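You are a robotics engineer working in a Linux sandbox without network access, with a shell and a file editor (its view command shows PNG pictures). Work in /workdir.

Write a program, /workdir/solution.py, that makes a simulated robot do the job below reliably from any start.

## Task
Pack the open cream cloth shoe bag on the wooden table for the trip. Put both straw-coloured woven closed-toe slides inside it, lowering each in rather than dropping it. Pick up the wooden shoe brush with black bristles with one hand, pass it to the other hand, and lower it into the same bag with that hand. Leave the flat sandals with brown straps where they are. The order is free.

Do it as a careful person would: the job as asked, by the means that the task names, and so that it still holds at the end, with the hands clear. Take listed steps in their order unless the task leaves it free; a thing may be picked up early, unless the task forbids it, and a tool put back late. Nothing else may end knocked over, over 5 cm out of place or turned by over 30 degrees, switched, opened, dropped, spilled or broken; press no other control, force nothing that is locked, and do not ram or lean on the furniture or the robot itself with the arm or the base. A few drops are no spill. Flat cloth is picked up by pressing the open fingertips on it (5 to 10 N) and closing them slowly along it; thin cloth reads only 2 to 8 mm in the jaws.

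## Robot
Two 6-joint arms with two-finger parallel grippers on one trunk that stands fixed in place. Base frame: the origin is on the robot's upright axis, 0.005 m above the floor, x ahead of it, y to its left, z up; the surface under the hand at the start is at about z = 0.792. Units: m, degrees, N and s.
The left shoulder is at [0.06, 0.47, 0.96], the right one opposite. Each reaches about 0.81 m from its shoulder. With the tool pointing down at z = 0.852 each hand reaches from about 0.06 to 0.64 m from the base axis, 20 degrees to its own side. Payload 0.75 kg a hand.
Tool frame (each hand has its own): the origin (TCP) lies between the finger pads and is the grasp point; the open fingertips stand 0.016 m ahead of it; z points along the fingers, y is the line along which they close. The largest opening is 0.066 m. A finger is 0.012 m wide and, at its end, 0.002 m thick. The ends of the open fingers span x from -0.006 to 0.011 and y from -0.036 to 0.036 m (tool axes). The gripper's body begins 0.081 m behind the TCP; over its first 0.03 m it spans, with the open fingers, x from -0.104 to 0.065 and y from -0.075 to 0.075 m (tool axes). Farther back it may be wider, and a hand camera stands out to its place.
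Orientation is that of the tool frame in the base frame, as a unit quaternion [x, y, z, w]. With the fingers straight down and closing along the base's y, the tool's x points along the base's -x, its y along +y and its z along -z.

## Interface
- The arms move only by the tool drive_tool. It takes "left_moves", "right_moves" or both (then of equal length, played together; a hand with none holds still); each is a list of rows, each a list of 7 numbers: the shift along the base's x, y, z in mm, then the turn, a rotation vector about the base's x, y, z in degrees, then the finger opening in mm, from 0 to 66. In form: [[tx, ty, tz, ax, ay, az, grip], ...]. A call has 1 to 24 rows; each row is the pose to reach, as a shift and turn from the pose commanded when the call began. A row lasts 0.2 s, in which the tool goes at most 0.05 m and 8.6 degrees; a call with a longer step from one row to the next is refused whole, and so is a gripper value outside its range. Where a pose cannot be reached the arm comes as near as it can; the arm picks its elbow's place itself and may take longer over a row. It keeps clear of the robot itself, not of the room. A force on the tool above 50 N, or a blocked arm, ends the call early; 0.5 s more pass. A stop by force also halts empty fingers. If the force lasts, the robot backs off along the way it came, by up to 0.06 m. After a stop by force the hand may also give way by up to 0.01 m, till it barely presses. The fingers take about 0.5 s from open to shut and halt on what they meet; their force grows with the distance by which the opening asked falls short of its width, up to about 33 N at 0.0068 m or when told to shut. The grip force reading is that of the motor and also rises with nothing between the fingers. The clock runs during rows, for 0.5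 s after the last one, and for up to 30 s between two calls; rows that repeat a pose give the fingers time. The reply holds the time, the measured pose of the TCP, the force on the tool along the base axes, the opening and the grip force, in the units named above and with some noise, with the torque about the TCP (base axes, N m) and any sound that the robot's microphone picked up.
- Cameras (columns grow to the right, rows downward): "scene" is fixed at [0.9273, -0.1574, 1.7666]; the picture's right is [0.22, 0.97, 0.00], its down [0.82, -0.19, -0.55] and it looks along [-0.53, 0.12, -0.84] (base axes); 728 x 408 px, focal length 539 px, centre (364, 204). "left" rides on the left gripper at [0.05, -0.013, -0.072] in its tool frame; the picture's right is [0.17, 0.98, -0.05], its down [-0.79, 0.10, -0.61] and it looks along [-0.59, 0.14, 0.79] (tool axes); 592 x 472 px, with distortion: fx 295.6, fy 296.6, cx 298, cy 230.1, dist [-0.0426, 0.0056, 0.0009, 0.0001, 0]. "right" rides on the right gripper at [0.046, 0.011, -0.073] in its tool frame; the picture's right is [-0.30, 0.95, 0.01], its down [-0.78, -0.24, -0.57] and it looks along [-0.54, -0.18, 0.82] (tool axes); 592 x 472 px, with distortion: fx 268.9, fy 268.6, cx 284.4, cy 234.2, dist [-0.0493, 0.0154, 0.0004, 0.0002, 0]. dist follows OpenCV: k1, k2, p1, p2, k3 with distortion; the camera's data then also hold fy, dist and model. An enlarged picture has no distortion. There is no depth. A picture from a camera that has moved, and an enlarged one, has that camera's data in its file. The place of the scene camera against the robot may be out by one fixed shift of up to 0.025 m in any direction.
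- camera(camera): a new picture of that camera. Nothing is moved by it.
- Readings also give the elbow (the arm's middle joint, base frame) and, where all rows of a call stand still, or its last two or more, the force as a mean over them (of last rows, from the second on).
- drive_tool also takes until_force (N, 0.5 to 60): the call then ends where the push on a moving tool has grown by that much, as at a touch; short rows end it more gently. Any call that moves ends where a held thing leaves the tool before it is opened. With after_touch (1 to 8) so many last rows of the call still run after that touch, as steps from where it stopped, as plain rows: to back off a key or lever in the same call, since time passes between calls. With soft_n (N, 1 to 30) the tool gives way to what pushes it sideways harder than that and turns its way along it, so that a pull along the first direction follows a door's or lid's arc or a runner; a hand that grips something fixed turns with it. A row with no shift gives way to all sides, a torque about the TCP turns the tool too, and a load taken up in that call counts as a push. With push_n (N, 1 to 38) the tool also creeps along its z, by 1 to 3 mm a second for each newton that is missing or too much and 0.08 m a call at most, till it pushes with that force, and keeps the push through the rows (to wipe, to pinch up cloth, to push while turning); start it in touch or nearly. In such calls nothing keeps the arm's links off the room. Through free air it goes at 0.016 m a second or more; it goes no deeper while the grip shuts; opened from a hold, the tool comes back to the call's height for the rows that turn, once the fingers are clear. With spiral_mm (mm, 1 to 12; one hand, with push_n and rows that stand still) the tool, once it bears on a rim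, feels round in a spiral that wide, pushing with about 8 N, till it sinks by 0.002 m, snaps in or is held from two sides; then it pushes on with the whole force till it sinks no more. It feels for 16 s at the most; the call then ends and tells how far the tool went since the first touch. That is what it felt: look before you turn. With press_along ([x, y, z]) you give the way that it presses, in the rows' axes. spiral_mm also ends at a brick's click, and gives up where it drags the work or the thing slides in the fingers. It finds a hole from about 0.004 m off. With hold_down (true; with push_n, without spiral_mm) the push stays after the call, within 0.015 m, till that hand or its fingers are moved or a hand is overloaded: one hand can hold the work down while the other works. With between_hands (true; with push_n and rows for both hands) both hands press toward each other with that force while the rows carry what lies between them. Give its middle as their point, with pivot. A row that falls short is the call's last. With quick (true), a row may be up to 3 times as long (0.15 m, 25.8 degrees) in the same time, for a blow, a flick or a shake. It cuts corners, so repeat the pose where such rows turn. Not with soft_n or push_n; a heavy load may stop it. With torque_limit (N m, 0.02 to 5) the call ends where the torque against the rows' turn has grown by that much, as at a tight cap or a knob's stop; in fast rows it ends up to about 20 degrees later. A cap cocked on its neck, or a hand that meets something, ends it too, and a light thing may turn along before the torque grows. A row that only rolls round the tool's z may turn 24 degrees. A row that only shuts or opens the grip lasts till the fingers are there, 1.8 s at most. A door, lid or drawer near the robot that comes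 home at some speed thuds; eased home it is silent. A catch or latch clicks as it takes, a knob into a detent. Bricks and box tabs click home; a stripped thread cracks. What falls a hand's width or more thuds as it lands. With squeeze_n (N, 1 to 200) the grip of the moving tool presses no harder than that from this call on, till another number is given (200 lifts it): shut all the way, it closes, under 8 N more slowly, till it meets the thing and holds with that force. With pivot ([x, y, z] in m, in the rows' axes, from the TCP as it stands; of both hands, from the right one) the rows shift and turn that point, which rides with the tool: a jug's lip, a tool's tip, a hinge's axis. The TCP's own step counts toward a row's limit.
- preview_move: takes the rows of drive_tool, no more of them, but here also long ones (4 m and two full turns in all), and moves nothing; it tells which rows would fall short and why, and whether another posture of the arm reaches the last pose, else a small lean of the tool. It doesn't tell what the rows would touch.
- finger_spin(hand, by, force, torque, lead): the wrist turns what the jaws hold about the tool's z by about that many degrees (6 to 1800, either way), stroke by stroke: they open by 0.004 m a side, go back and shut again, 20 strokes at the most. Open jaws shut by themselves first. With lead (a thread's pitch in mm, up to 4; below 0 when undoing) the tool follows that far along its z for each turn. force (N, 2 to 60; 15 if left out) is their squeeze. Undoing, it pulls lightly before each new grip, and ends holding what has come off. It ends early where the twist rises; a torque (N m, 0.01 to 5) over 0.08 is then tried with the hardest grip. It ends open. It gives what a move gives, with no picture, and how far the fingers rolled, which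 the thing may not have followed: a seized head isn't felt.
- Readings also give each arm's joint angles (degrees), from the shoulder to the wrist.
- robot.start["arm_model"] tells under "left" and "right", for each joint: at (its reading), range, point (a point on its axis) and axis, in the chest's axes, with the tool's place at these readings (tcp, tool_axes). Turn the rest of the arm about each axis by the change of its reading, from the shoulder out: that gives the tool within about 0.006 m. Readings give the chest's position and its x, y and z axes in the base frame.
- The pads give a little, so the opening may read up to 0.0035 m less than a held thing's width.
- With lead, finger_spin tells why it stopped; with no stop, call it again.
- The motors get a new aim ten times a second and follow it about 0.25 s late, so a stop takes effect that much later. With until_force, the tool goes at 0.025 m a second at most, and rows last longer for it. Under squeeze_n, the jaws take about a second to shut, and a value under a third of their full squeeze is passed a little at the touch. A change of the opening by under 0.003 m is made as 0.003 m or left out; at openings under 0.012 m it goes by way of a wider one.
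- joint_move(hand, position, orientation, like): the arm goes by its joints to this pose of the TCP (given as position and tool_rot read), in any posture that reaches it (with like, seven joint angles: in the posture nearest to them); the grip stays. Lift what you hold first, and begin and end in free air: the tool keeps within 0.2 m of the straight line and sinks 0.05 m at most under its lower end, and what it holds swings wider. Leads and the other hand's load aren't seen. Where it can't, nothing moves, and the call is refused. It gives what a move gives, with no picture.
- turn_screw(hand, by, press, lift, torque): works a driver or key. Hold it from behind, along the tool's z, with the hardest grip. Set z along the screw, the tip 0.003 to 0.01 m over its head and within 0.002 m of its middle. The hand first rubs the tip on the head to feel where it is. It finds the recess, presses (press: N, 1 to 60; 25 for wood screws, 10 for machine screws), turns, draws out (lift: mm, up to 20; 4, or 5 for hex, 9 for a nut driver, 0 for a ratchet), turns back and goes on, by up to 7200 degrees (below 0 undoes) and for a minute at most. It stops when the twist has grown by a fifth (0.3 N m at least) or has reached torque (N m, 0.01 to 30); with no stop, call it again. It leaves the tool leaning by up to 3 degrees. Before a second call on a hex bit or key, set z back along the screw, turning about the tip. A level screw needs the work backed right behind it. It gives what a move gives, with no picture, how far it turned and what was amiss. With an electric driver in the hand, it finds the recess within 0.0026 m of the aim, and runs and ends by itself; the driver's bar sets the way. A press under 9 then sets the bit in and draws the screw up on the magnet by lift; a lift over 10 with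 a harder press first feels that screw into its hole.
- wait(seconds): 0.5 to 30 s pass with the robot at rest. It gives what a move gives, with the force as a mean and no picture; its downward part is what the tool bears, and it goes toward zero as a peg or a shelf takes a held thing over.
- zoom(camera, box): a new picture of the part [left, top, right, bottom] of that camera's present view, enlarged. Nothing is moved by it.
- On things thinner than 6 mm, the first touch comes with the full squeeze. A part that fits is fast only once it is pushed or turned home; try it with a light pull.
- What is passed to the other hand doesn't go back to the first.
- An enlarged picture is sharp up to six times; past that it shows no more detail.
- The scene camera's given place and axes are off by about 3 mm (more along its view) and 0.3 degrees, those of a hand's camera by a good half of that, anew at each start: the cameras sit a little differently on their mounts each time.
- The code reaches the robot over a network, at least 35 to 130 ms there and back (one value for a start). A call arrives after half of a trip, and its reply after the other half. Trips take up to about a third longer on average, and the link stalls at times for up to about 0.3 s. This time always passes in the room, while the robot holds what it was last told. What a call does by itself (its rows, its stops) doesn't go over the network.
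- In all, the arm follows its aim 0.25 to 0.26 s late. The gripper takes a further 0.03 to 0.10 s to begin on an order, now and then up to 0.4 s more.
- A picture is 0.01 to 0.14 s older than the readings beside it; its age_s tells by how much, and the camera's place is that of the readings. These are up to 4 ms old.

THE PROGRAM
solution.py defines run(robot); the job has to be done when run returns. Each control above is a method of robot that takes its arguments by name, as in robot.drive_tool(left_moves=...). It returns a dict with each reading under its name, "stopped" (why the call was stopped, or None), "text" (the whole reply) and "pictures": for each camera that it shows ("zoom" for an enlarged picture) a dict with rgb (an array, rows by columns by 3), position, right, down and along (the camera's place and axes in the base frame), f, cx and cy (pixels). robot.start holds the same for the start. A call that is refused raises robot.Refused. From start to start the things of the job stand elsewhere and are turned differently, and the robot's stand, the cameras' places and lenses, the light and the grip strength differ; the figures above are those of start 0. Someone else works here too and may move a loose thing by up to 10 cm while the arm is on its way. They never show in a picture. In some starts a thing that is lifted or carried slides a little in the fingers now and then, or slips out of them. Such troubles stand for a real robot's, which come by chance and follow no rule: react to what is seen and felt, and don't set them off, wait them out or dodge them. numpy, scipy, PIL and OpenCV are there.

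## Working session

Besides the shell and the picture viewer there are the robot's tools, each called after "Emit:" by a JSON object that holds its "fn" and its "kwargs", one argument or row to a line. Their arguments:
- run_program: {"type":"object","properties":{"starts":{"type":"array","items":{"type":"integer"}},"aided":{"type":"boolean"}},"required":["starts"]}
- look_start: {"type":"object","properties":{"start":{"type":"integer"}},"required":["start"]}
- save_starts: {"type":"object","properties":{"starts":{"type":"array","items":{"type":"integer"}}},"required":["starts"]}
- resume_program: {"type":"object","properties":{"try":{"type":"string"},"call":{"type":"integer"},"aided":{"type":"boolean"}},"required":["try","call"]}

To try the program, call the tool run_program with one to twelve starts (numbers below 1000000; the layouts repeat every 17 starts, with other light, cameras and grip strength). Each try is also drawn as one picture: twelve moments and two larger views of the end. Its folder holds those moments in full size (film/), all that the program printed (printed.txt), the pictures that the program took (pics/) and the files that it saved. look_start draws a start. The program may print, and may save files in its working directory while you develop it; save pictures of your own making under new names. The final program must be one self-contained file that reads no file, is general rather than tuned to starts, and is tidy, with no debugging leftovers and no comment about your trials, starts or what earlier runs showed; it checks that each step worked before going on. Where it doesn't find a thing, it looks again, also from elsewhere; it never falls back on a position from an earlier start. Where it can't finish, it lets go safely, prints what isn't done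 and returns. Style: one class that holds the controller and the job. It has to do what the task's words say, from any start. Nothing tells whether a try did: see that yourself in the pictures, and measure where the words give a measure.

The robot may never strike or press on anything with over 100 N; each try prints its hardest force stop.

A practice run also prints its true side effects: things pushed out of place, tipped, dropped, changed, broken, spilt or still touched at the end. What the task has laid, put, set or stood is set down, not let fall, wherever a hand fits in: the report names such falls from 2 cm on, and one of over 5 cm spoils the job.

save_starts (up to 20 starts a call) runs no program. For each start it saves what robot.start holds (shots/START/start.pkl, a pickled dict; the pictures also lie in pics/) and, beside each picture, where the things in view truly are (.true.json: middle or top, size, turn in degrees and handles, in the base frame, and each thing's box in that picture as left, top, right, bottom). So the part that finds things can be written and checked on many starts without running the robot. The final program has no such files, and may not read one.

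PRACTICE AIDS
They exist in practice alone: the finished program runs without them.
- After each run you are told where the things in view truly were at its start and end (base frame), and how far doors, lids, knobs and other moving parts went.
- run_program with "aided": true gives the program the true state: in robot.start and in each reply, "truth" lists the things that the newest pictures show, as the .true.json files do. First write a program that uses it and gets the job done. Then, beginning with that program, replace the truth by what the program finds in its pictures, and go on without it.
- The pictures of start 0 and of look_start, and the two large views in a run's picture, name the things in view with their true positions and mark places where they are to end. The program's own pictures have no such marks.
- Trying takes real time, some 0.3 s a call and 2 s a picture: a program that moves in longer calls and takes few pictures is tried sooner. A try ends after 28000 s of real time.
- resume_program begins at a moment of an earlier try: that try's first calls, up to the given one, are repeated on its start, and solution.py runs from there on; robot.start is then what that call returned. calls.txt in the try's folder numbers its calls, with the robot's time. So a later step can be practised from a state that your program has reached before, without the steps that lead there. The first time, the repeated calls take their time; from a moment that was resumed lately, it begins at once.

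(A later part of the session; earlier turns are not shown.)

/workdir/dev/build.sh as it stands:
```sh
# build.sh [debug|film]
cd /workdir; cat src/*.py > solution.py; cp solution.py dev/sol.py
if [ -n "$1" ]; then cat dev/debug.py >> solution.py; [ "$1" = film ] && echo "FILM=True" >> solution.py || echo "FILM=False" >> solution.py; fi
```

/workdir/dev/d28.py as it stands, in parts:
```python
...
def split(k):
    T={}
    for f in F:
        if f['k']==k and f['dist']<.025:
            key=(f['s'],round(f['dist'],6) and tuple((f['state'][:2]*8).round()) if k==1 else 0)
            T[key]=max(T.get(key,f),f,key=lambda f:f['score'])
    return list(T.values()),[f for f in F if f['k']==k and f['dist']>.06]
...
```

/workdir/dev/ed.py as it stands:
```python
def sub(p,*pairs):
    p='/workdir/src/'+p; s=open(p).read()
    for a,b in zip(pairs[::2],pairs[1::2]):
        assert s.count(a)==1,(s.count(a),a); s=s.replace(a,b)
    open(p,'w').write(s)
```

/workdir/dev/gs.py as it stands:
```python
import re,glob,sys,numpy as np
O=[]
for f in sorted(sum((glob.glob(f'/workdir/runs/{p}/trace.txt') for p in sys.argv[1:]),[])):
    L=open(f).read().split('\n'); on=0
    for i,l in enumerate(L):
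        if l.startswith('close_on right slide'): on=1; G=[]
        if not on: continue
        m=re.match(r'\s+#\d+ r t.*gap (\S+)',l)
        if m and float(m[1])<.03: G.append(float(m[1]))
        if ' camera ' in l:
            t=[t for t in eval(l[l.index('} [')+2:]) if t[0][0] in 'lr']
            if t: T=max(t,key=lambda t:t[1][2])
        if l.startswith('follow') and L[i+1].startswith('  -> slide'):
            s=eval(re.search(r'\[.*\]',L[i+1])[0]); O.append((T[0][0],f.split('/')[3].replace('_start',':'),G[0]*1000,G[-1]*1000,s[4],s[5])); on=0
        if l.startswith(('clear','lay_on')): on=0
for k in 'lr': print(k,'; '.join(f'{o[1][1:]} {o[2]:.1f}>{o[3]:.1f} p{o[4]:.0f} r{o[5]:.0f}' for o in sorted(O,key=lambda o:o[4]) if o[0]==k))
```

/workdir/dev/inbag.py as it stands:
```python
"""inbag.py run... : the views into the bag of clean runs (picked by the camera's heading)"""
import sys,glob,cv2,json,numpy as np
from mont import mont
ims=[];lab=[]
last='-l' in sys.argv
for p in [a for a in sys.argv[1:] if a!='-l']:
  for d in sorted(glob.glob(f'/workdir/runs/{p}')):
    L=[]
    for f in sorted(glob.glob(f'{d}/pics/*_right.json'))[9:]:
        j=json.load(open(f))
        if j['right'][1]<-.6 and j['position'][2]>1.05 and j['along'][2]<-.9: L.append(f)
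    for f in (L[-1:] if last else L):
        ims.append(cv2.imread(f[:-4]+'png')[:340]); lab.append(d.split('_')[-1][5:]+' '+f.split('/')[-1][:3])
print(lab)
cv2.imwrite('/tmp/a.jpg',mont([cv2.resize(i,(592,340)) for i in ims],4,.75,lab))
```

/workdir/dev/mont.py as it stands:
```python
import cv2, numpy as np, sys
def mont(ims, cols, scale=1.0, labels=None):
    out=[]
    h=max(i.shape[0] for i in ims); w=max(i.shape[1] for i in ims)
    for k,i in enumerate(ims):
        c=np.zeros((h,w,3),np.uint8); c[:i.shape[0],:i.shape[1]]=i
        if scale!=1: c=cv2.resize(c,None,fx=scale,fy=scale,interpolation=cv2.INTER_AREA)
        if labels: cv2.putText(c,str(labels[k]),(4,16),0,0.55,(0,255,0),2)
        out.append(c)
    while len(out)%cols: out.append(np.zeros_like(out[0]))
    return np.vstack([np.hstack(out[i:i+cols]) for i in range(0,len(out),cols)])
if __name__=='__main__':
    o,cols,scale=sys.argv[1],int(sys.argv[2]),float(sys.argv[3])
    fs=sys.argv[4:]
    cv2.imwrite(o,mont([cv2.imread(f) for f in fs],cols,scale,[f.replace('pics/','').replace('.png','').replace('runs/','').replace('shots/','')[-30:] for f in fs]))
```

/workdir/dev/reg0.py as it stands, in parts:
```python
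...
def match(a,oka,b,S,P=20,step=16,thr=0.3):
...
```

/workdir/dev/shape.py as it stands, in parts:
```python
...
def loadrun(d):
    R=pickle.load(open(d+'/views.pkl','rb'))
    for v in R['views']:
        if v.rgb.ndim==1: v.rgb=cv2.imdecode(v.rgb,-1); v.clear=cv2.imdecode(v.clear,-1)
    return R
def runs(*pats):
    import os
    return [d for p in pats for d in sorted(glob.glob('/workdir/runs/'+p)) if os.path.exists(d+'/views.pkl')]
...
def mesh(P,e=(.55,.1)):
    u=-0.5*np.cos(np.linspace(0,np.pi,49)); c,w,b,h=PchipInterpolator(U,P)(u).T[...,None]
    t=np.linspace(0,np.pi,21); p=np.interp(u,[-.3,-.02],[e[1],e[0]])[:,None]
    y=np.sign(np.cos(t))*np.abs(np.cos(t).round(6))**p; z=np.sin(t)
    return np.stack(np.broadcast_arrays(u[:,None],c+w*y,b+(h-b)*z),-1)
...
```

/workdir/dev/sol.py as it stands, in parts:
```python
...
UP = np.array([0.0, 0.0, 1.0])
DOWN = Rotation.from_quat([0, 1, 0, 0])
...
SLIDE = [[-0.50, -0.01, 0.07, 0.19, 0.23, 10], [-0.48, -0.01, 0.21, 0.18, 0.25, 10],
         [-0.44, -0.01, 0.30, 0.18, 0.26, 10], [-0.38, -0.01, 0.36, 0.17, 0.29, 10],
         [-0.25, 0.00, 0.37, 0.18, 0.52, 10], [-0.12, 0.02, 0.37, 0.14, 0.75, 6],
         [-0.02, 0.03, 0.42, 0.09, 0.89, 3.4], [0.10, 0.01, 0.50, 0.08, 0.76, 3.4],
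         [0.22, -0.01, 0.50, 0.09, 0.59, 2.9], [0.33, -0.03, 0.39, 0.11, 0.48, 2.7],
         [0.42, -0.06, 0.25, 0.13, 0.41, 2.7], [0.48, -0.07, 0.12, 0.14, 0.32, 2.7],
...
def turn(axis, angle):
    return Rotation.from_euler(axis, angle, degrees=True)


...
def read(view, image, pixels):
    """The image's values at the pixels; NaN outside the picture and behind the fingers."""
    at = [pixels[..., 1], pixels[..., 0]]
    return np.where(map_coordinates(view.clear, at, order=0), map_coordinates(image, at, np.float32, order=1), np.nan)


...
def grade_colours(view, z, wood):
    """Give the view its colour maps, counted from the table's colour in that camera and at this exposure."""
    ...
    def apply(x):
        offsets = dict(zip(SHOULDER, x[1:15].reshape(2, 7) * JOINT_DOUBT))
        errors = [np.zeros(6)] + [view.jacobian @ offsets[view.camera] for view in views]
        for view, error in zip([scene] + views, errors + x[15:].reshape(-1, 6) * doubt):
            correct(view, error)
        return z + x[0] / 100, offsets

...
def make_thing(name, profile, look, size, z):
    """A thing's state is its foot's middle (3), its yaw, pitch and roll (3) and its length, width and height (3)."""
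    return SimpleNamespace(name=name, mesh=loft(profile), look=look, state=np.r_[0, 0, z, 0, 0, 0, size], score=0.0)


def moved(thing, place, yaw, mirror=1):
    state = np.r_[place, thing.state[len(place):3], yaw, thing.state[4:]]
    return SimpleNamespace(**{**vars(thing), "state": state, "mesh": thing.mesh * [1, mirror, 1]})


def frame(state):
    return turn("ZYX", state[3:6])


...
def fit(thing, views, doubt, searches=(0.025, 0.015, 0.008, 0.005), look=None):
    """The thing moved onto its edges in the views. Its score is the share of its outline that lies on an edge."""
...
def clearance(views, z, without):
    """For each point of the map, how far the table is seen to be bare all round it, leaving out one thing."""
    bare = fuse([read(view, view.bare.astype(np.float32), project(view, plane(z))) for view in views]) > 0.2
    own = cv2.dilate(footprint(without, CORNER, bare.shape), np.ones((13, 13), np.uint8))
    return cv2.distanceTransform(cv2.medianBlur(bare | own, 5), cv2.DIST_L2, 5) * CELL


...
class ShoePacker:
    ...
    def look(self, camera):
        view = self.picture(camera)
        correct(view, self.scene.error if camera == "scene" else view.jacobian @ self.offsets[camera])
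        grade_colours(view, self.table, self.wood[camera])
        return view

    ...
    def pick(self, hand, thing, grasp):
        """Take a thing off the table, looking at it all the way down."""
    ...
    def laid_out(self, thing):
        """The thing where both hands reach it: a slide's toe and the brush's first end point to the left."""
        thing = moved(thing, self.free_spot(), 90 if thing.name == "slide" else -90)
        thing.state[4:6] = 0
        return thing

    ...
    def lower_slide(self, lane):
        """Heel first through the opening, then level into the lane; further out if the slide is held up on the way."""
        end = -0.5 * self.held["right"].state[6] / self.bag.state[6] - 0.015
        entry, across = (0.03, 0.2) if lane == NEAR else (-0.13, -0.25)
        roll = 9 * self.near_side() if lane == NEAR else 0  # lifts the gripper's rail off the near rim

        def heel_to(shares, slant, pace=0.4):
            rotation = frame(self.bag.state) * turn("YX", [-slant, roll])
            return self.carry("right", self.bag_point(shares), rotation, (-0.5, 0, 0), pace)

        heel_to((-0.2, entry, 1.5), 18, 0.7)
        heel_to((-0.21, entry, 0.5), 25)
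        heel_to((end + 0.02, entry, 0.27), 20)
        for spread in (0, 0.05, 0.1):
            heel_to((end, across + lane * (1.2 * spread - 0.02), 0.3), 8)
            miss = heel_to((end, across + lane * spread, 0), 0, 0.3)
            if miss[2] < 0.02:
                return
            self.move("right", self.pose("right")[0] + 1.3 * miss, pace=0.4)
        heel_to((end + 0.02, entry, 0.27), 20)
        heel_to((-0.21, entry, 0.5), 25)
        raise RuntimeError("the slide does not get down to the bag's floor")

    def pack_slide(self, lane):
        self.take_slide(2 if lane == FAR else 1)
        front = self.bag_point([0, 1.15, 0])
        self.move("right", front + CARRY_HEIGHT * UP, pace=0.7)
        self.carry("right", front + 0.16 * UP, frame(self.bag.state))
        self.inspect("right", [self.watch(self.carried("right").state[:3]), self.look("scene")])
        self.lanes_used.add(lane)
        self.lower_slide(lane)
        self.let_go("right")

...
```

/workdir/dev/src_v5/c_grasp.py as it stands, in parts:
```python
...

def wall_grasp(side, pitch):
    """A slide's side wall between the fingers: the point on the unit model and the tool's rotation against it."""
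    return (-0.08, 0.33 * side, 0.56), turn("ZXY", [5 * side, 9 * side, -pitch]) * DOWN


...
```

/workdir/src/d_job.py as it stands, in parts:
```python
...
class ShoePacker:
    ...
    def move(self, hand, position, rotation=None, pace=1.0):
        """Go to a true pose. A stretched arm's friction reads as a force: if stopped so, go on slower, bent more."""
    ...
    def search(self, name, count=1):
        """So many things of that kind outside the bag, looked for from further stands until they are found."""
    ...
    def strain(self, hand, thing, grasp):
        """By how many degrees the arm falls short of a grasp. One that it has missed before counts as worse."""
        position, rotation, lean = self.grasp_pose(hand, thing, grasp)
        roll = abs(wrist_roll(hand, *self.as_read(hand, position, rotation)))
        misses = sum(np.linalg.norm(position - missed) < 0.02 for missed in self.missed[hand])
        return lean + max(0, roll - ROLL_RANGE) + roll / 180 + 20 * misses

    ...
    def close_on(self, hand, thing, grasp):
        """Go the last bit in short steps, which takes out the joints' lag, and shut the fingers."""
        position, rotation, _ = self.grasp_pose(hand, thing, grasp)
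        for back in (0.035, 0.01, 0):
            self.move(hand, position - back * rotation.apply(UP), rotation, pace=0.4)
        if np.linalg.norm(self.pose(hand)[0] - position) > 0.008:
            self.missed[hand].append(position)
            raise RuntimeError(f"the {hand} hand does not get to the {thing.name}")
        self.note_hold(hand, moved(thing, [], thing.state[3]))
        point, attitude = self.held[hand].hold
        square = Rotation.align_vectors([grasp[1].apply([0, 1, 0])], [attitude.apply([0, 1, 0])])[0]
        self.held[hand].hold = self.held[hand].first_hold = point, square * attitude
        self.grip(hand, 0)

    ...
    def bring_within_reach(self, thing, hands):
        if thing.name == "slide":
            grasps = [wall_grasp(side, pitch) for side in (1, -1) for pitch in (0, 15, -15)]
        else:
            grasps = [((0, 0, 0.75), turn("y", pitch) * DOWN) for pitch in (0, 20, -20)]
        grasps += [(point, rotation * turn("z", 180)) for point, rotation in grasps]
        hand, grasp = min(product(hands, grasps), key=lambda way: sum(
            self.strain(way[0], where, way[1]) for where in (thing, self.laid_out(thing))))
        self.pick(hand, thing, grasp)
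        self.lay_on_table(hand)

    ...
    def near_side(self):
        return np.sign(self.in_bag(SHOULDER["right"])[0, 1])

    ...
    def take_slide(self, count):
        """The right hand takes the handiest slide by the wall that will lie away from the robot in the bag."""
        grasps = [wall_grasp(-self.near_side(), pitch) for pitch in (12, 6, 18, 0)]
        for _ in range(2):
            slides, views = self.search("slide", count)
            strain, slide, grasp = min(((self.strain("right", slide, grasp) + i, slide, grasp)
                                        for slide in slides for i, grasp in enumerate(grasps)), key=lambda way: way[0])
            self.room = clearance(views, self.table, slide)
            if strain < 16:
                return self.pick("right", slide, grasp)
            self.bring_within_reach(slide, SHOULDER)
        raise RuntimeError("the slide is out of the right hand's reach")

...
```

View /tmp/a.jpg

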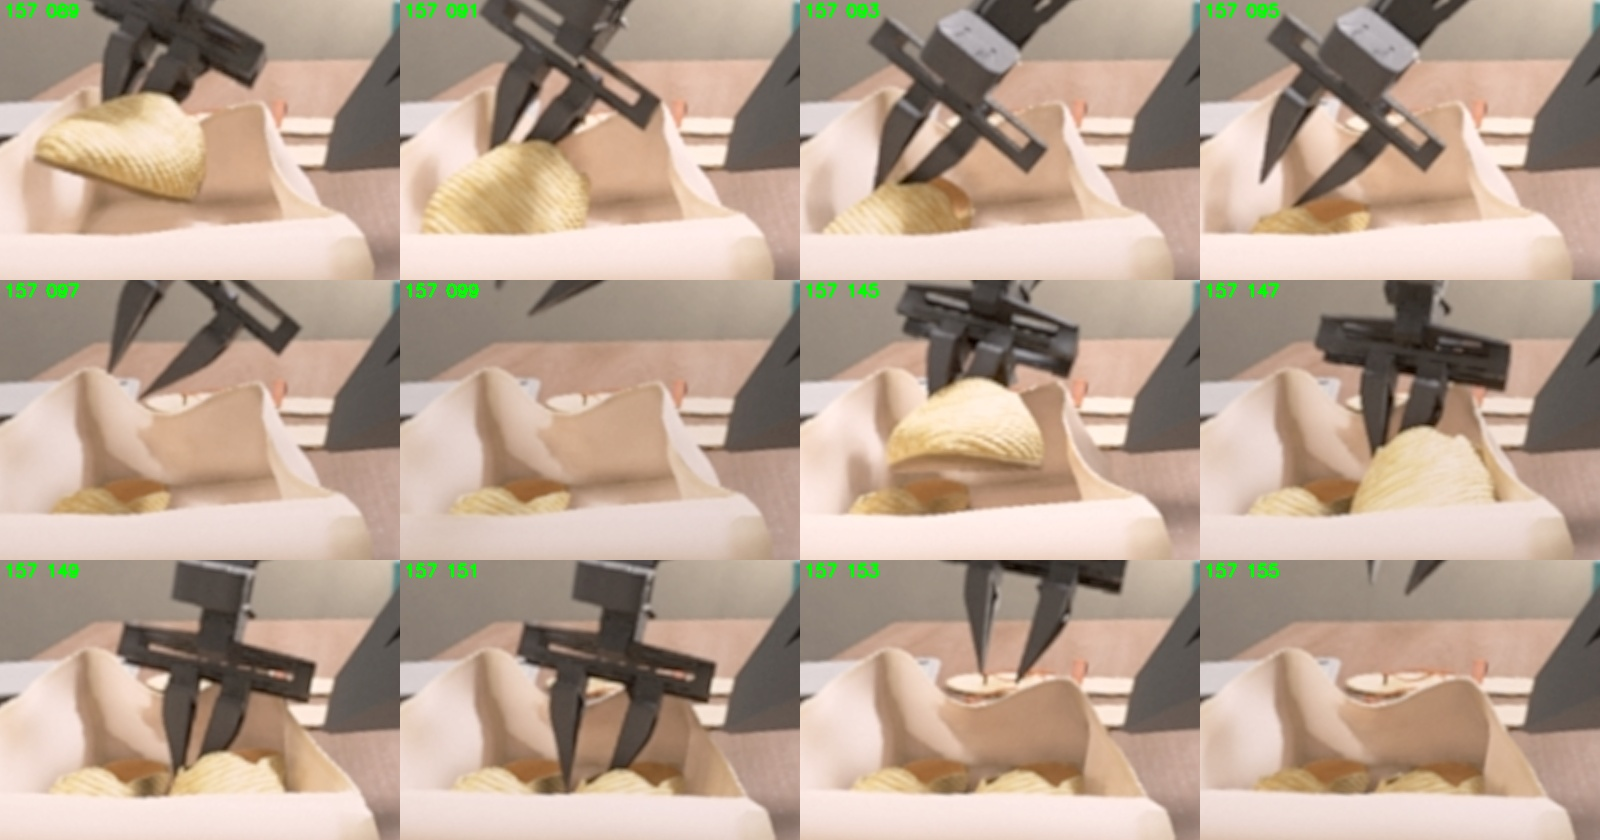

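```bash
cd /workdir && sh dev/build.sh && cd dev && head -20 cal1.py && cat > d34.py <<'E'
from shape import *
import sys
for d in runs('033*','034*','035*','037*','040*'):
    R=loadrun(d); V=R['views']; table=R['table']
    T=open(d+'/trace.txt').read().split('\n'); import re
    out=[]
    for i,l in enumerate(T):
        if l.startswith('search slide'):
            ns=[]
            for m in T[i+1:]:
                if m.startswith('  -> slide'): break
                k=re.match(r'\s+#(\d+) camera',m)
                if k: ns.append(int(k[1]))
            vs=[v for v in V if v.n in ns]
            if len(vs)>10: continue
            for v in vs: grade_colours(v,table,v.wood)
            for st in re.findall(r'slide(\[[^\]]*\])',m):
                st=np.array(eval(st)); t=min((t for t in vs[-1].T.values() if 'woven' in t['name']),key=lambda t:np.linalg.norm(t['centre'][:2]-st[:2]))
                model=make_thing('slide',SLIDE,straw,np.multiply((0.27,.092,.064),table/.8),table); sg=1 if t['name'][0]=='l' else -1
                doubt=np.r_[0.03, 0.03, 0, 10, 0, 0, 0.015 * model.state[6:]]
                a,b=[fit(moved(model,st[:2],st[3],k*sg),vs,doubt).score for k in (1,-1)]
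                out.append(f"{t['name'][0]}{a-b:+.2f}")
    print(d.split('/')[-1],*out,flush=True)
E
timeout 570 python3 d34.py
```

```text
import pickle,glob,os,time,sys
from sol import *
def load(d):
    L=pickle.load(open(f'{d}/log.pkl','rb')); out=[]; T={}; rd=None
    for tag,o in L:
        for t in o.get('truth',[]): T[t['name']]=t
        if 'time_s' in o: rd=o
        for n,p in o['pictures'].items():
            if n in('left','right'):
                tcp=np.array(rd[n+'_position']); v=make_view(p,tcp); v.rot=Rotation.from_quat(rd[n+'_tool_rot']); hide_fingers(v,tcp,v.rot,rd[n+'_finger_gap'])
            else: v=make_view(p)
            v.name=n; v.tag=tag; v.T=dict(T); out.append(v)
    return out
if __name__=='__main__':
  for d in sorted(glob.glob('/workdir/runs/00[89]_*')):
    vs=load(d); zt=vs[0].T['shoe brush']['foot_top_z'][0]; t0=time.time()
    z=min(vs[1].pivot[2],vs[2].pivot[2])-0.3+np.random.choice([-.02,.02])
    W={n:np.median(np.concatenate([table_samples(v,z,.5) for v in vs if v.name==n and v.tag in('','survey','scene')]),0) for n in('scene','left','right')}; W['zoom']=W['scene']
    for v in vs: grade_colours(v,z,W[v.name])
    sc=[v for v in vs if v.name=='scene'][-1]; sc.grain=grain(sc,z)
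033_start140 l+0.37 r+0.30 r+0.30
033_start141 l+0.28 r+0.32 r+0.33
033_start142 r+0.49 l+0.35
033_start143 l+0.28 r+0.20 r+0.22 r+0.30
033_start144 r+0.45 l+0.17 r+0.22
033_start145 l+0.30 r+0.30 r+0.33 r+0.32
033_start146 l+0.22 r+0.23 r+0.28 r+0.44
033_start147 l+0.35 r+0.27 l+0.35 l+0.37
033_start211 l+0.21 r+0.25 r+0.19 r+0.20 r+0.27
034_start142 r+0.46 l+0.34 r+0.44 l+0.34 l+0.39
034_start143 l+0.30 r+0.22 l+0.36 r+0.21 l+0.34 r+0.19 r+0.22 r+0.26 r+0.23
034_start148 r+0.25 l+0.36 r+0.24
034_start149 r+0.29 l+0.22 r+0.33 l+0.36 r+0.31
034_start150 l+0.34 r+0.38 r+0.36 r+0.32
034_start151 r+0.40 l+0.22 r+0.44
034_start152 l+0.34 r+0.34 l+0.32
034_start153 l+0.00 r+0.28 l+0.08 r+0.22 r+0.23
034_start211 l+0.23 r+0.26 l+0.26 r+0.21 r+0.24 r+0.18
035_start142 r+0.52 l+0.41 r+0.42 l+0.36 l+0.39
035_start152 l+0.32 r+0.35 l+0.29
035_start153 l+0.03 r+0.27 l+0.03 r+0.22 l+0.04 r+0.31 r+0.30
035_start154 l+0.23 r+0.31 r+0.25
035_start155 l+0.33 r+0.25 r+0.21
035_start156 r+0.25 l+0.22 r+0.25 l+0.15 r+0.23 r+0.32
035_start157 r+0.41 l+0.41 r+0.40
035_start215 l+0.37 r+0.30 l+0.40
037_start301 l+0.41 r+0.28 r+0.29
037_start302 r+0.33 l+0.26 r+0.30 r+0.26
037_start305 l+0.31 r+0.37 l+0.29
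040_start309 r+0.25 l+0.24 r+0.25 r+0.37 r+0.36
040_start310 r+0.39 l+0.12 r+0.41 l+0.31 r+0.43 l+0.29 r+0.35 l+0.31 r+0.41 l+0.27 r+0.42 r+0.37 r+0.39
040_start313 l+0.32 r+0.30 l+0.36 r+0.33 r+0.33 r+0.33
```

```bash
cd /workdir/dev && ls ../runs/04[1236]_start310/pics/*right.png | tr '\n' ' '; python3 - <<'E'
import glob,cv2
from mont import mont
F=[sorted(glob.glob(f'../runs/04{k}_start310/pics/*right.png'))[-1] for k in (1,2,3)]+sorted(glob.glob('../runs/046_start310/pics/*right.png'))[:10]
F=F[:12]
cv2.imwrite('/tmp/a.jpg',mont([cv2.imread(f) for f in F],4,.66,[f[8:11]+' '+f[-13:-10] for f in F]))
E
```

```text
../runs/041_start310/pics/104_right.png ../runs/042_start310/pics/106_right.png ../runs/043_start310/pics/108_right.png ../runs/046_start310/pics/126_right.png ../runs/046_start310/pics/128_right.png ../runs/046_start310/pics/133_right.png ../runs/046_start310/pics/146_right.png ../runs/046_start310/pics/148_right.png ../runs/046_start310/pics/153_right.png ../runs/046_start310/pics/166_right.png ../runs/046_start310/pics/168_right.png ../runs/046_start310/pics/173_right.png ../runs/046_start310/pics/186_right.png ../runs/046_start310/pics/188_right.png ../runs/046_start310/pics/193_right.png ../runs/046_start310/pics/205_right.png ../runs/046_start310/pics/207_right.png ../runs/046_start310/pics/215_right.png ../runs/046_start310/pics/217_right.png ../runs/046_start310/pics/222_right.png ../runs/046_start310/pics/234_right.png ../runs/046_start310/pics/236_right.png ../runs/046_start310/pics/241_right.png ../runs/046_start310/pics/253_right.png ../runs/046_start310/pics/255_right.png ../runs/046_start310/pics/260_right.png ../runs/046_start310/pics/272_right.png ../runs/046_start310/pics/274_right.png ../runs/046_start310/pics/279_right.png ../runs/046_start310/pics/291_right.png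 ../runs/046_start310/pics/293_right.png ../runs/046_start310/pics/298_right.png ../runs/046_start310/pics/310_right.png ../runs/046_start310/pics/312_right.png ../runs/046_start310/pics/317_right.png ../runs/046_start310/pics/329_right.png ../runs/046_start310/pics/331_right.png ../runs/046_start310/pics/336_right.png ../runs/046_start310/pics/348_right.png ../runs/046_start310/pics/350_right.png ../runs/046_start310/pics/355_right.png ../runs/046_start310/pics/365_right.png ../runs/046_start310/pics/367_right.png ../runs/046_start310/pics/372_right.png 
```

View /tmp/a.jpg

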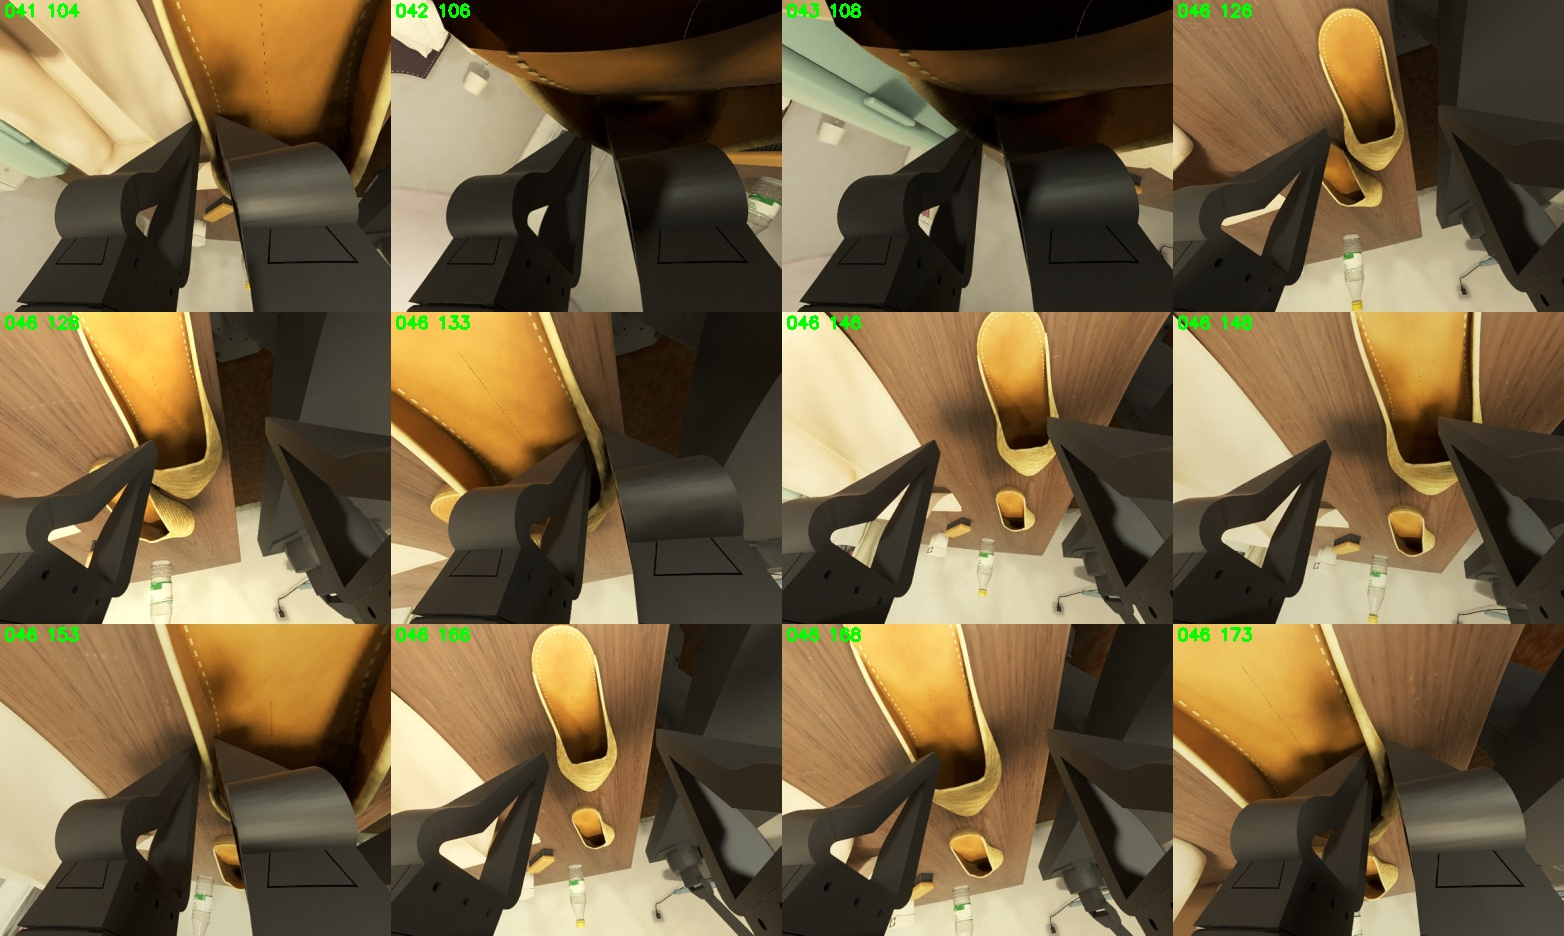

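```bash
cd /workdir && diff -r src dev/src_v5 && echo same && cmp solution.py dev/solution_v5_clean.py && echo clean
```

```text
same
clean
```

```bash
cd /workdir/dev && python3 - <<'E'
from ed import sub
sub('c_grasp.py','''def wall_grasp(side, pitch):
    """A slide's side wall between the fingers: the point on the unit model and the tool's rotation against it."""
    return (-0.08, 0.33 * side, 0.56), turn("ZXY", [5 * side, 9 * side, -pitch]) * DOWN
''','''def wall_grasp(slide, side, pitch, flipped=False):
    """A slide's side wall between the fingers: the point on the unit model and the tool's rotation against it.

    It lies as near the balance point as the vamp lets the fingers come, which is nearest on the big toe's side.
    """
    along = -0.025 if side * slide.mesh[-1, :, 1].mean() > 0 else -0.05
    along -= 0.002 * max(12 - pitch, 0) + 0.02 * flipped
    return (along, 0.33 * side, 0.54), turn("ZXY", [5 * side, 9 * side, -pitch]) * DOWN * turn("z", 180 * flipped)
''')
sub('d_job.py','''        for back in (0.035, 0.01, 0):
            self.move(hand, position - back * rotation.apply(UP), rotation, pace=0.4)
''','''        behind_vamp = frame(thing.state).apply([-0.009 if thing.name == "slide" else 0, 0, 0])
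        for back, aside in ((0.035, behind_vamp), (0.009, behind_vamp), (0, 0)):
            self.move(hand, position - back * rotation.apply(UP) + aside, rotation, pace=0.4)
''','''            grasps = [wall_grasp(side, pitch) for side in (1, -1) for pitch in (0, 15, -15)]
        else:
            grasps = [((0, 0, 0.75), turn("y", pitch) * DOWN) for pitch in (0, 20, -20)]
        grasps += [(point, rotation * turn("z", 180)) for point, rotation in grasps]
        hand, grasp = min(product(hands, grasps), key=lambda way: sum(
''','''            grasps = [wall_grasp(thing, *way) for way in product((1, -1), (0, 15, -15), (False, True))]
        else:
            grasps = [((0, 0, 0.75), turn("YZ", way) * DOWN) for way in product((0, 20, -20), (0, 180))]
        hand, grasp = min(product(hands, grasps), key=lambda way: sum(
''','''        """By how many degrees the arm falls short of a grasp. One that it has missed before counts as worse."""
''','''        """By how many degrees the arm falls short of a grasp. One that it has missed before counts as worse."""
''','''        grasps = [wall_grasp(-self.near_side(), pitch) for pitch in (12, 6, 18, 0)]
        for _ in range(2):
            slides, views = self.search("slide", count)
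            strain, slide, grasp = min(((self.strain("right", slide, grasp) + i, slide, grasp)
                                        for slide in slides for i, grasp in enumerate(grasps)), key=lambda way: way[0])
            self.room = clearance(views, self.table, slide)
            if strain < 16:
''','''        for _ in range(2):
            slides, views = self.search("slide", count)
            ways = [(slide, wall_grasp(slide, -self.near_side(), pitch)) for slide in slides for pitch in (13, 19, 6, 0)]
            slide, grasp = min(ways, key=lambda way: self.strain("right", *way) + imbalance(way[1]))
            self.room = clearance(views, self.table, slide)
            if self.strain("right", slide, grasp) < 15:
''')
E
grep -n "key=lambda way: sum" -A2 ../src/d_job.py
```

```text
327:        hand, grasp = min(product(hands, grasps), key=lambda way: sum(
328-            self.strain(way[0], where, way[1]) for where in (thing, self.laid_out(thing))))
329-        self.pick(hand, thing, grasp)
```

```bash
cd /workdir/dev && python3 - <<'E'
from ed import sub
sub('d_job.py','''        hand, grasp = min(product(hands, grasps), key=lambda way: sum(
            self.strain(way[0], where, way[1]) for where in (thing, self.laid_out(thing))))
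''','''
        def effort(hand, grasp):
            off_middle = abs(grasp[0][0])
            return self.strain(hand, thing, grasp) + self.strain(hand, self.laid_out(thing), grasp) + 100 * off_middle

        hand, grasp = min(product(hands, grasps), key=lambda way: effort(*way))
''','''        for _ in range(2):
            slides, views = self.search("slide", count)
            ways = [(slide, wall_grasp(slide, -self.near_side(), pitch)) for slide in slides for pitch in (13, 19, 6, 0)]
            slide, grasp = min(ways, key=lambda way: self.strain("right", *way) + imbalance(way[1]))
            self.room = clearance(views, self.table, slide)
            if self.strain("right", slide, grasp) < 15:
                return self.pick("right", slide, grasp)
''','''        side = -self.near_side()

        def effort(slide, pitch):
            return self.strain("right", slide, wall_grasp(slide, side, pitch)) + abs(pitch - 12) / 4

        for _ in range(2):
            slides, views = self.search("slide", count)
            slide, pitch = min(product(slides, (0, 6, 12, 18)), key=lambda way: effort(*way))
            self.room = clearance(views, self.table, slide)
            if effort(slide, pitch) < 16:
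                return self.pick("right", slide, wall_grasp(slide, side, pitch))
''','''        heel_to((-0.2, entry, 1.5), 18, 0.7)
''','''        heel_to((-0.2, entry, 1.5), 18, 0.7)
        self.look("right"), self.look("left"), self.look("scene")  # TEMP
''','''        self.lanes_used.add(lane)
''','''        self.look("right")  # TEMP
        self.lanes_used.add(lane)
''')
E
sh build.sh debug; python3 -c "
import sol"
```

```text
(no output)
```

Emit:
{"fn": "run_program", "kwargs": {
  "starts": [310,302,149,213,143,301],
  "aided": true
}}

```text
start 310: the program ran to its end; ended at 585 s after 273 calls; force stops 0; side effects: none; picture: runs/047_start310/film.png
truly, at the start (base frame, m): left woven slide middle [0.361, -0.293, 0.836], turned 75.0 degrees; shoe bag middle [0.67, -0.12, 0.841]; right woven slide middle [0.386, 0.129, 0.836], turned 97.0 degrees; shoe brush middle [0.61, 0.278, 0.827], turned -133.0 degrees; lid middle [0.529, 0.497, 1.029], turned 43.0 degrees
truly, at the end (base frame, m): left woven slide middle [0.712, -0.204, 0.837], turned 92.0 degrees; shoe bag middle [0.666, -0.126, 0.833]; right woven slide middle [0.616, -0.212, 0.842], turned 92.0 degrees; shoe brush middle [0.693, -0.296, 0.854], turned -177.0 degrees; lid middle [0.529, 0.497, 1.029], turned 43.0 degrees; lid middle [0.443, -0.572, 0.958], turned -112.0 degrees; water bottle middle [0.529, 0.497, 0.918], turned 43.0 degrees; deodorant can middle [0.443, -0.572, 0.887], turned -112.0 degrees
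truly, parts that move: wash case lid turns from 0 (shut) to 110 (open) degrees: -0 at the start, -0 to -0 on the way, -0 at the end

start 302: the program ran to its end; ended at 529 s after 230 calls; force stops 0; side effects: none; picture: runs/047_start302/film.png
truly, at the start (base frame, m): left woven slide middle [0.286, -0.295, 0.734], turned -94.0 degrees; shoe bag middle [0.532, -0.128, 0.738]; right woven slide middle [0.263, -0.006, 0.734], turned -95.0 degrees; shoe brush middle [0.417, 0.255, 0.726], turned 3.0 degrees; lid middle [0.622, 0.353, 0.79], turned -163.0 degrees
truly, at the end (base frame, m): left woven slide middle [0.57, -0.213, 0.734], turned 87.0 degrees; shoe bag middle [0.531, -0.131, 0.737]; right woven slide middle [0.488, -0.212, 0.734], turned 85.0 degrees; shoe brush middle [0.541, -0.292, 0.746], turned 175.0 degrees; shampoo bottle middle [0.521, 0.439, 0.797], turned -170.0 degrees; left sandal plait middle [0.462, -0.437, 0.718], its own corners [[0.454, -0.491, 0.717], [0.47, -0.491, 0.717], [0.47, -0.438, 0.717], [0.454, -0.438, 0.717]], 77% lying open; left sandal inner strap middle [0.523, -0.486, 0.729], its own corners [[0.565, -0.487, 0.727], [0.564, -0.479, 0.727], [0.484, -0.485, 0.716], [0.485, -0.493, 0.716]], 100% lying open; left braided sandal middle [0.501, -0.466, 0.718], turned 0.0 degrees; left sandal outer strap middle [0.525, -0.455, 0.719], its own corners [[0.563, -0.476, 0.727], [0.566, -0.468, 0.727], [0.486, -0.433, 0.716], [0.483, -0.441, 0.716]], 100% lying open; right sandal plait middle [0.453, -0.612, 0.718], its own corners [[0.467, -0.559, 0.717], [0.452, -0.557, 0.717], [0.445, -0.61, 0.717], [0.461, -0.612, 0.717]], 75% lying open; right sandal inner strap middle [0.519, -0.57,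 0.729], its own corners [[0.559, -0.582, 0.727], [0.561, -0.574, 0.727], [0.482, -0.559, 0.716], [0.481, -0.567, 0.716]], 100% lying open; lid middle [0.622, 0.353, 0.79], turned -163.0 degrees; right braided sandal middle [0.495, -0.587, 0.718], turned -7.0 degrees
truly, parts that move: shampoo bottle flip lid turns from 0 (shut) to 150 (open) degrees: -0 at the start, -0 to -0 on the way, -0 at the end; wash case lid turns from 0 (shut) to 110 (open) degrees: -0 at the start, -0 to -0 on the way, -0 at the end
While packing the first slide: the slide is no longer where it was

start 149: the program ran to its end; ended at 591 s after 263 calls; force stops 0; side effects: none; picture: runs/047_start149/film.png
truly, at the start (base frame, m): left woven slide middle [0.286, -0.295, 0.734], turned -94.0 degrees; shoe bag middle [0.532, -0.128, 0.738]; right woven slide middle [0.263, -0.006, 0.734], turned -95.0 degrees; shoe brush middle [0.417, 0.255, 0.726], turned 3.0 degrees; left sandal plait middle [0.462, -0.437, 0.718], its own corners [[0.454, -0.491, 0.717], [0.47, -0.491, 0.717], [0.47, -0.438, 0.717], [0.454, -0.438, 0.717]], 77% lying open; shampoo bottle flip lid middle [0.521, 0.439, 0.892], turned to -0.0 degrees (shut 0.0, open 150.0); left sandal outer strap middle [0.525, -0.455, 0.719], its own corners [[0.563, -0.476, 0.727], [0.566, -0.468, 0.727], [0.486, -0.433, 0.716], [0.483, -0.441, 0.716]], 100% lying open; left braided sandal middle [0.501, -0.466, 0.718], turned 0.0 degrees; left sandal inner strap middle [0.523, -0.486, 0.729], its own corners [[0.565, -0.487, 0.727], [0.564, -0.479, 0.727], [0.484, -0.485, 0.716], [0.485, -0.493, 0.716]], 100% lying open; lid middle [0.622, 0.353, 0.79], turned -163.0 degrees
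truly, at the end (base frame, m): left woven slide middle [0.568, -0.217, 0.734], turned 87.0 degrees; shoe bag middle [0.531, -0.13, 0.738]; right woven slide middle [0.488, -0.214, 0.734], turned 87.0 degrees; shoe brush middle [0.542, -0.293, 0.746], turned 174.0 degrees; shampoo bottle flip lid middle [0.521, 0.439, 0.892], turned to -0.0 degrees (shut 0.0, open 150.0); shampoo bottle middle [0.522, 0.439, 0.797], turned -170.0 degrees; left sandal plait middle [0.462, -0.437, 0.718], its own corners [[0.454, -0.491, 0.717], [0.47, -0.491, 0.717], [0.47, -0.438, 0.717], [0.454, -0.438, 0.717]], 77% lying open; left sandal inner strap middle [0.523, -0.486, 0.729], its own corners [[0.565, -0.487, 0.727], [0.564, -0.479, 0.727], [0.484, -0.485, 0.716], [0.485, -0.493, 0.716]], 100% lying open; left braided sandal middle [0.501, -0.466, 0.718], turned 0.0 degrees; left sandal outer strap middle [0.525, -0.455, 0.719], its own corners [[0.563, -0.476, 0.727], [0.566, -0.468, 0.727], [0.486, -0.433, 0.716], [0.483, -0.441, 0.716]], 100% lying open; right sandal plait middle [0.453, -0.612, 0.718], its own corners [[0.467, -0.559, 0.717], [0.451, -0.557, 0.717], [0.445, -0.61, 0.717], [0.461, -0.612, 0.717]], 75% lying open; right sandal inner strap middle [0.519, -0.57, 0.729], its own corners [[0.559, -0.582, 0.727], [0.561, -0.574, 0.727], [0.482, -0.559, 0.716], [0.48, -0.567, 0.716]], 100% lying open; right sandal outer strap middle [0.515, -0.602, 0.729], its own corners [[0.56, -0.594, 0.727], [0.557, -0.585, 0.727], [0.474, -0.61, 0.716], [0.476, -0.618, 0.716]], 100% lying open; right braided sandal middle [0.495, -0.587, 0.718], turned -7.0 degrees; lid middle [0.622, 0.353, 0.79], turned -163.0 degrees
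truly, parts that move: shampoo bottle flip lid turns from 0 (shut) to 150 (open) degrees: -0 at the start, -0 to -0 on the way, -0 at the end; wash case lid turns from 0 (shut) to 110 (open) degrees: -0 at the start, -0 to -0 on the way, -0 at the end
While packing the second slide: the slide is no longer where it was

start 213: the program ran to its end; ended at 662 s after 295 calls; force stops 0; side effects: none; picture: runs/047_start213/film.png
truly, at the start (base frame, m): left woven slide middle [0.449, -0.285, 0.821], turned 5.0 degrees; shoe bag middle [0.695, -0.122, 0.825]; right woven slide middle [0.444, 0.172, 0.821], turned -79.0 degrees; shoe brush middle [0.657, 0.212, 0.809], turned 26.0 degrees
truly, at the end (base frame, m): left woven slide middle [0.762, -0.21, 0.821], turned 90.0 degrees; shoe bag middle [0.697, -0.124, 0.823]; right woven slide middle [0.658, -0.223, 0.821], turned 93.0 degrees; shoe brush middle [0.731, -0.314, 0.831], turned 2.0 degrees
truly, parts that move: wash case lid turns from 0 (shut) to 110 (open) degrees: -0 at the start, -0 to -0 on the way, -0 at the end
While packing the second slide: the slide is no longer where it was

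start 143: the program ran to its end; ended at 513 s after 241 calls; force stops 0; side effects: none; picture: runs/047_start143/film.png
truly, at the start (base frame, m): left woven slide middle [0.33, -0.062, 0.75], turned 173.0 degrees; shoe bag middle [0.578, -0.029, 0.752]; right woven slide middle [0.229, 0.146, 0.75], turned 94.0 degrees; shoe brush middle [0.454, 0.355, 0.738], turned -63.0 degrees; lid middle [0.619, 0.426, 0.857], turned 109.0 degrees; travel bottle cap middle [0.548, 0.549, 0.817], turned -166.0 degrees; deodorant can middle [0.619, 0.426, 0.793], turned 109.0 degrees; travel bottle middle [0.548, 0.549, 0.769], turned -166.0 degrees; left sandal plait middle [0.527, -0.351, 0.732], its own corners [[0.523, -0.407, 0.73], [0.539, -0.406, 0.73], [0.535, -0.351, 0.73], [0.519, -0.352, 0.73]], 77% lying open
truly, at the end (base frame, m): left woven slide middle [0.627, -0.113, 0.751], turned 90.0 degrees; shoe bag middle [0.581, -0.029, 0.752]; right woven slide middle [0.538, -0.121, 0.751], turned 93.0 degrees; shoe brush middle [0.605, -0.199, 0.761], turned -180.0 degrees; travel bottle cap middle [0.548, 0.549, 0.817], turned -166.0 degrees; lid middle [0.619, 0.426, 0.857], turned 109.0 degrees; travel bottle middle [0.548, 0.549, 0.769], turned -166.0 degrees; left sandal plait middle [0.527, -0.351, 0.732], its own corners [[0.523, -0.407, 0.73], [0.539, -0.406, 0.73], [0.535, -0.351, 0.73], [0.519, -0.352, 0.73]], 77% lying open; right sandal plait middle [0.529, -0.532, 0.732], its own corners [[0.54, -0.476, 0.73], [0.524, -0.475, 0.73], [0.521, -0.53, 0.73], [0.537, -0.531, 0.73]], 75% lying open; deodorant can middle [0.619, 0.426, 0.793], turned 109.0 degrees
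truly, parts that move: wash case lid turns from 0 (shut) to 110 (open) degrees: -0 at the start, -0 to -0 on the way, -0 at the end

start 301: the program ran to its end; ended at 472 s after 211 calls; force stops 3, the hardest at 50 N; side effects: none; picture: runs/047_start301/film.png
truly, at the start (base frame, m): left woven slide middle [0.378, -0.248, 0.832], turned 84.0 degrees; shoe bag middle [0.637, -0.119, 0.834]; right woven slide middle [0.337, 0.09, 0.832], turned 140.0 degrees; shoe brush middle [0.549, 0.322, 0.821], turned 89.0 degrees
truly, at the end (base frame, m): left woven slide middle [0.685, -0.216, 0.832], turned 94.0 degrees; shoe bag middle [0.634, -0.123, 0.829]; right woven slide middle [0.595, -0.22, 0.832], turned 92.0 degrees; shoe brush middle [0.66, -0.31, 0.846], turned -2.0 degrees
truly, parts that move: wash case lid turns from 0 (shut) to 110 (open) degrees: -0 at the start, -0 to -0 on the way, -0 at the end
```

```bash
cd /workdir/dev && python3 gs.py '047*'; python3 inbag.py '047_start3*' '047_start213'; python3 tr.py 047_start310 60 230 | cut -c1-330; python3 tr.py 047_start301 90 150 | grep -i -B2 -A1 stop | cut -c1-600
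```

```text
l 47:301 8.0>8.0 p-0 r5; 47:213 7.7>7.4 p0 r8; 47:310 8.8>8.5 p3 r6; 47:302 7.2>7.2 p4 r9; 47:149 6.9>6.5 p4 r10; 47:143 8.5>8.5 p7 r7
r 47:310 7.4>7.3 p-1 r9; 47:149 5.0>5.0 p-1 r13; 47:213 5.8>5.8 p-0 r9; 47:143 6.4>6.4 p0 r12; 47:301 6.3>6.3 p2 r10; 47:302 4.9>4.8 p10 r13
['301 066', '301 123', '301 182', '301 243', '302 066', '302 148', '302 203', '302 263', '310 065', '310 122', '310 213', '310 308', '213 066', '213 124', '213 237', '213 330']
-> slide[0.39 0.132 0.814 97 0 0] s0.98 slide[0.366 -0.288 0.814 75 0 0] s0.74 
pick right 
follow -> slide[0.362 -0.291 0.814 74 0 0] s0.97 
follow -> slide[0.362 -0.294 0.814 74 0 0] s1.00 
follow -> slide[0.362 -0.294 0.814 74 0 0] s1.00 
close_on right 
carry right [ 0.423 -0.205  0.974] . -> slide[0.427 -0.207 0.974 88 0 -0] s1.00 
#80 cam l left w[0.428 -0.2 0.999]89/10 
inspect right . 
follow -> slide[0.427 -0.203 0.975 88 3 6] s0.74 
lower_slide -1 
carry right [ 0.695 -0.269  0.962] . . 0.7 -> slide[0.706 -0.157 1.018 91 -19 -29] s0.74 
#84 cam r left w[0.687 -0.16 1.029]93/31 
carry right [ 0.695 -0.272  0.863] . . 0.4 -> slide[0.698 -0.158 0.93 88 -25 -18] s0.74 
carry right [ 0.694 -0.336  0.841] . . 0.4 -> slide[0.699 -0.213 0.896 89 -21 -13] s0.74 
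carry right [ 0.716 -0.342  0.844] . . 0.4 -> slide[0.712 -0.212 0.868 90 -8 -21] s0.74 
carry right [ 0.72  -0.342  0.814] . . 0.3 -> slide[0.725 -0.213 0.835 89 -1 -24] s0.74 
let_go right 
clear_hands 
slide_packed -1 
#99 cam r left w[0.713 -0.206 0.837]94/0 
colour_in_bag . . . . 0.9 50 -> 0.111040115 
colour_in_bag . . . . 0.3 70 -> 0.6083696 
clear_hands 
slide_packed 1 -> False 
pack_slide 1 
take_slide 1 
search slide 1 -> slide[0.39 0.132 0.814 97 0 0] s0.98 
bring_within_reach slide[0.39 0.132 0.814 97 0 0] s0.98 . 
pick left 
follow -> slide[0.391 0.132 0.814 98 0 0] s1.00 
follow -> slide[0.392 0.128 0.814 97 0 0] s1.00 
follow -> slide[0.392 0.128 0.814 97 0 0] s1.00 
close_on left 
lay_on_table left 
carry left [0.35  0.    0.954] . . 0.7 -> slide[0.347 0.0 0.965 89 0 -12] s1.00 
carry left [0.35  0.    0.844] . . 0.6 -> slide[0.353 0.003 0.843 91 -0 -0] s1.00 
carry left [0.35  0.    0.819] . . 0.3 -> slide[0.348 0.001 0.818 90 -0 0] s1.00 
carry left [0.35  0.    0.812] . . 0.3 -> slide[0.348 -0.001 0.815 90 0 0] s1.00 
let_go left 
search slide 1 
#138 cam l right [0.345 0.005 0.836]92/0 -> slide[0.348 0.008 0.814 93 0 0] s0.96 
pick right 
follow -> slide[0.349 0.005 0.814 92 0 0] s1.00 
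follow -> slide[0.35 0.004 0.814 92 0 0] s0.94 
follow -> slide[0.351 0.005 0.814 93 0 0] s0.93 
close_on right 
carry right [ 0.423 -0.205  0.974] . -> slide[0.424 -0.205 0.977 89 -1 -0] s0.93 
#163 cam l right [0.421 -0.204 1.006]87/10 
inspect right . 
follow -> slide[0.417 -0.201 0.982 87 -1 9] s0.80 
lower_slide 1 
carry right [ 0.661 -0.269  0.962] . . 0.7 -> slide[0.671 -0.151 1.013 90 -18 -20] s0.80 
#167 cam r right [0.657 -0.161 1.026]91/21 
carry right [ 0.661 -0.272  0.863] . . 0.4 -> slide[0.666 -0.152 0.928 88 -25 -8] s0.80 
carry right [ 0.66  -0.34   0.841] . . 0.4 -> slide[0.664 -0.212 0.891 89 -21 -3] s0.80 
carry right [ 0.628 -0.345  0.844] . . 0.4 -> slide[0.624 -0.208 0.853 90 -8 3] s0.80 
carry right [ 0.624 -0.345  0.814] . . 0.3 -> slide[0.628 -0.211 0.828 89 -1 1] s0.80 
let_go right 
clear_hands 
slide_packed 1 
#182 cam r left w[0.716 -0.205 0.837]93/0 right [0.619 -0.213 0.842]91/5 
colour_in_bag . . . . 0.9 50 -> 0.1403674 
colour_in_bag . . . . 0.3 70 -> 0.5253643 
clear_hands 
brush_packed -> False 
pack_brush 
take_brush left 
search brush -> brush[0.615 0.281 0.814 47 0 0] s0.93 
bring_within_reach brush[0.615 0.281 0.814 -133 0 0] s0.93 . 
pick left 
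follow -> brush[0.615 0.279 0.814 -133 0 0] s1.00 
follow -> brush[0.615 0.278 0.814 -133 0 0] s1.00 
follow -> brush[0.615 0.277 0.814 -133 0 0] s1.00 
close_on left 
lay_on_table left 
carry left [0.35  0.    0.954] . . 0.7 -> brush[0.353 0.001 0.959 -90 -3 4] s1.00 
carry left [0.35  0.    0.844] . . 0.6 -> brush[0.352 0.004 0.843 -89 0 -0] s1.00 
carry left [0.35  0.    0.819] . . 0.3 -> brush[0.347 -0.001 0.817 -90 0 -0] s1.00 
carry left [0.35  0.    0.812] . . 0.3 -> brush[0.352 0.0 0.813 -90 0 0] s1.00 
let_go left 
search brush 
#221 cam l shoe b[0.341 0.002 0.827]-90/0 -> brush[0.343 0.005 0.814 90 0 0] s0.97 
pick left 
follow -> slide[0.34 0.092 0.803 141 0 0] s1.00 
close_on right 
#126 r t 278.5 [0.3633 0.099 0.8318] F [0.7 0.5 0.2] gap 0.0063 q [59 57 0 44 10 60 -84] STOP row 6 (right hand): the force on the tool passed its limit at 5 
]] | stops so far: 1 the hardest at 50 N | stopped in row 6 (right hand): the force on the tool passed its limit at 50 N (the readings are from after the stop); the commanded pose is now the measured one 
#127 r t 280.8 [0.3626 0.0953 0.8325] F [-14.5 -22.6 -3.6] gap 0.0063 q [59 56 0 46 10 59 -84] STOP row 9 (right hand): the force on the tool passed its limi 
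]] | stops so far: 2 the hardest at 50 N | stopped in row 9 (right hand): the force on the tool passed its limit at 50 N (the readings are from after the stop); the commanded pose is now the measured one 
#128 r t 283.2 [0.3607 0.0915 0.833] F [-17.5 -26.5 -3.7] gap 0.0063 q [59 54 0 50 10 57 -85] STOP row 9 (right hand): the force on the tool passed its limit 
]] | stops so far: 3 the hardest at 50 N | stopped in row 9 (right hand): the force on the tool passed its limit at 50 N (the readings are from after the stop); the commanded pose is now the measured one 
carry right [ 0.399 -0.22   0.963] . -> slide[0.392 -0.217 0.961 93 2 0] s1.00 
```

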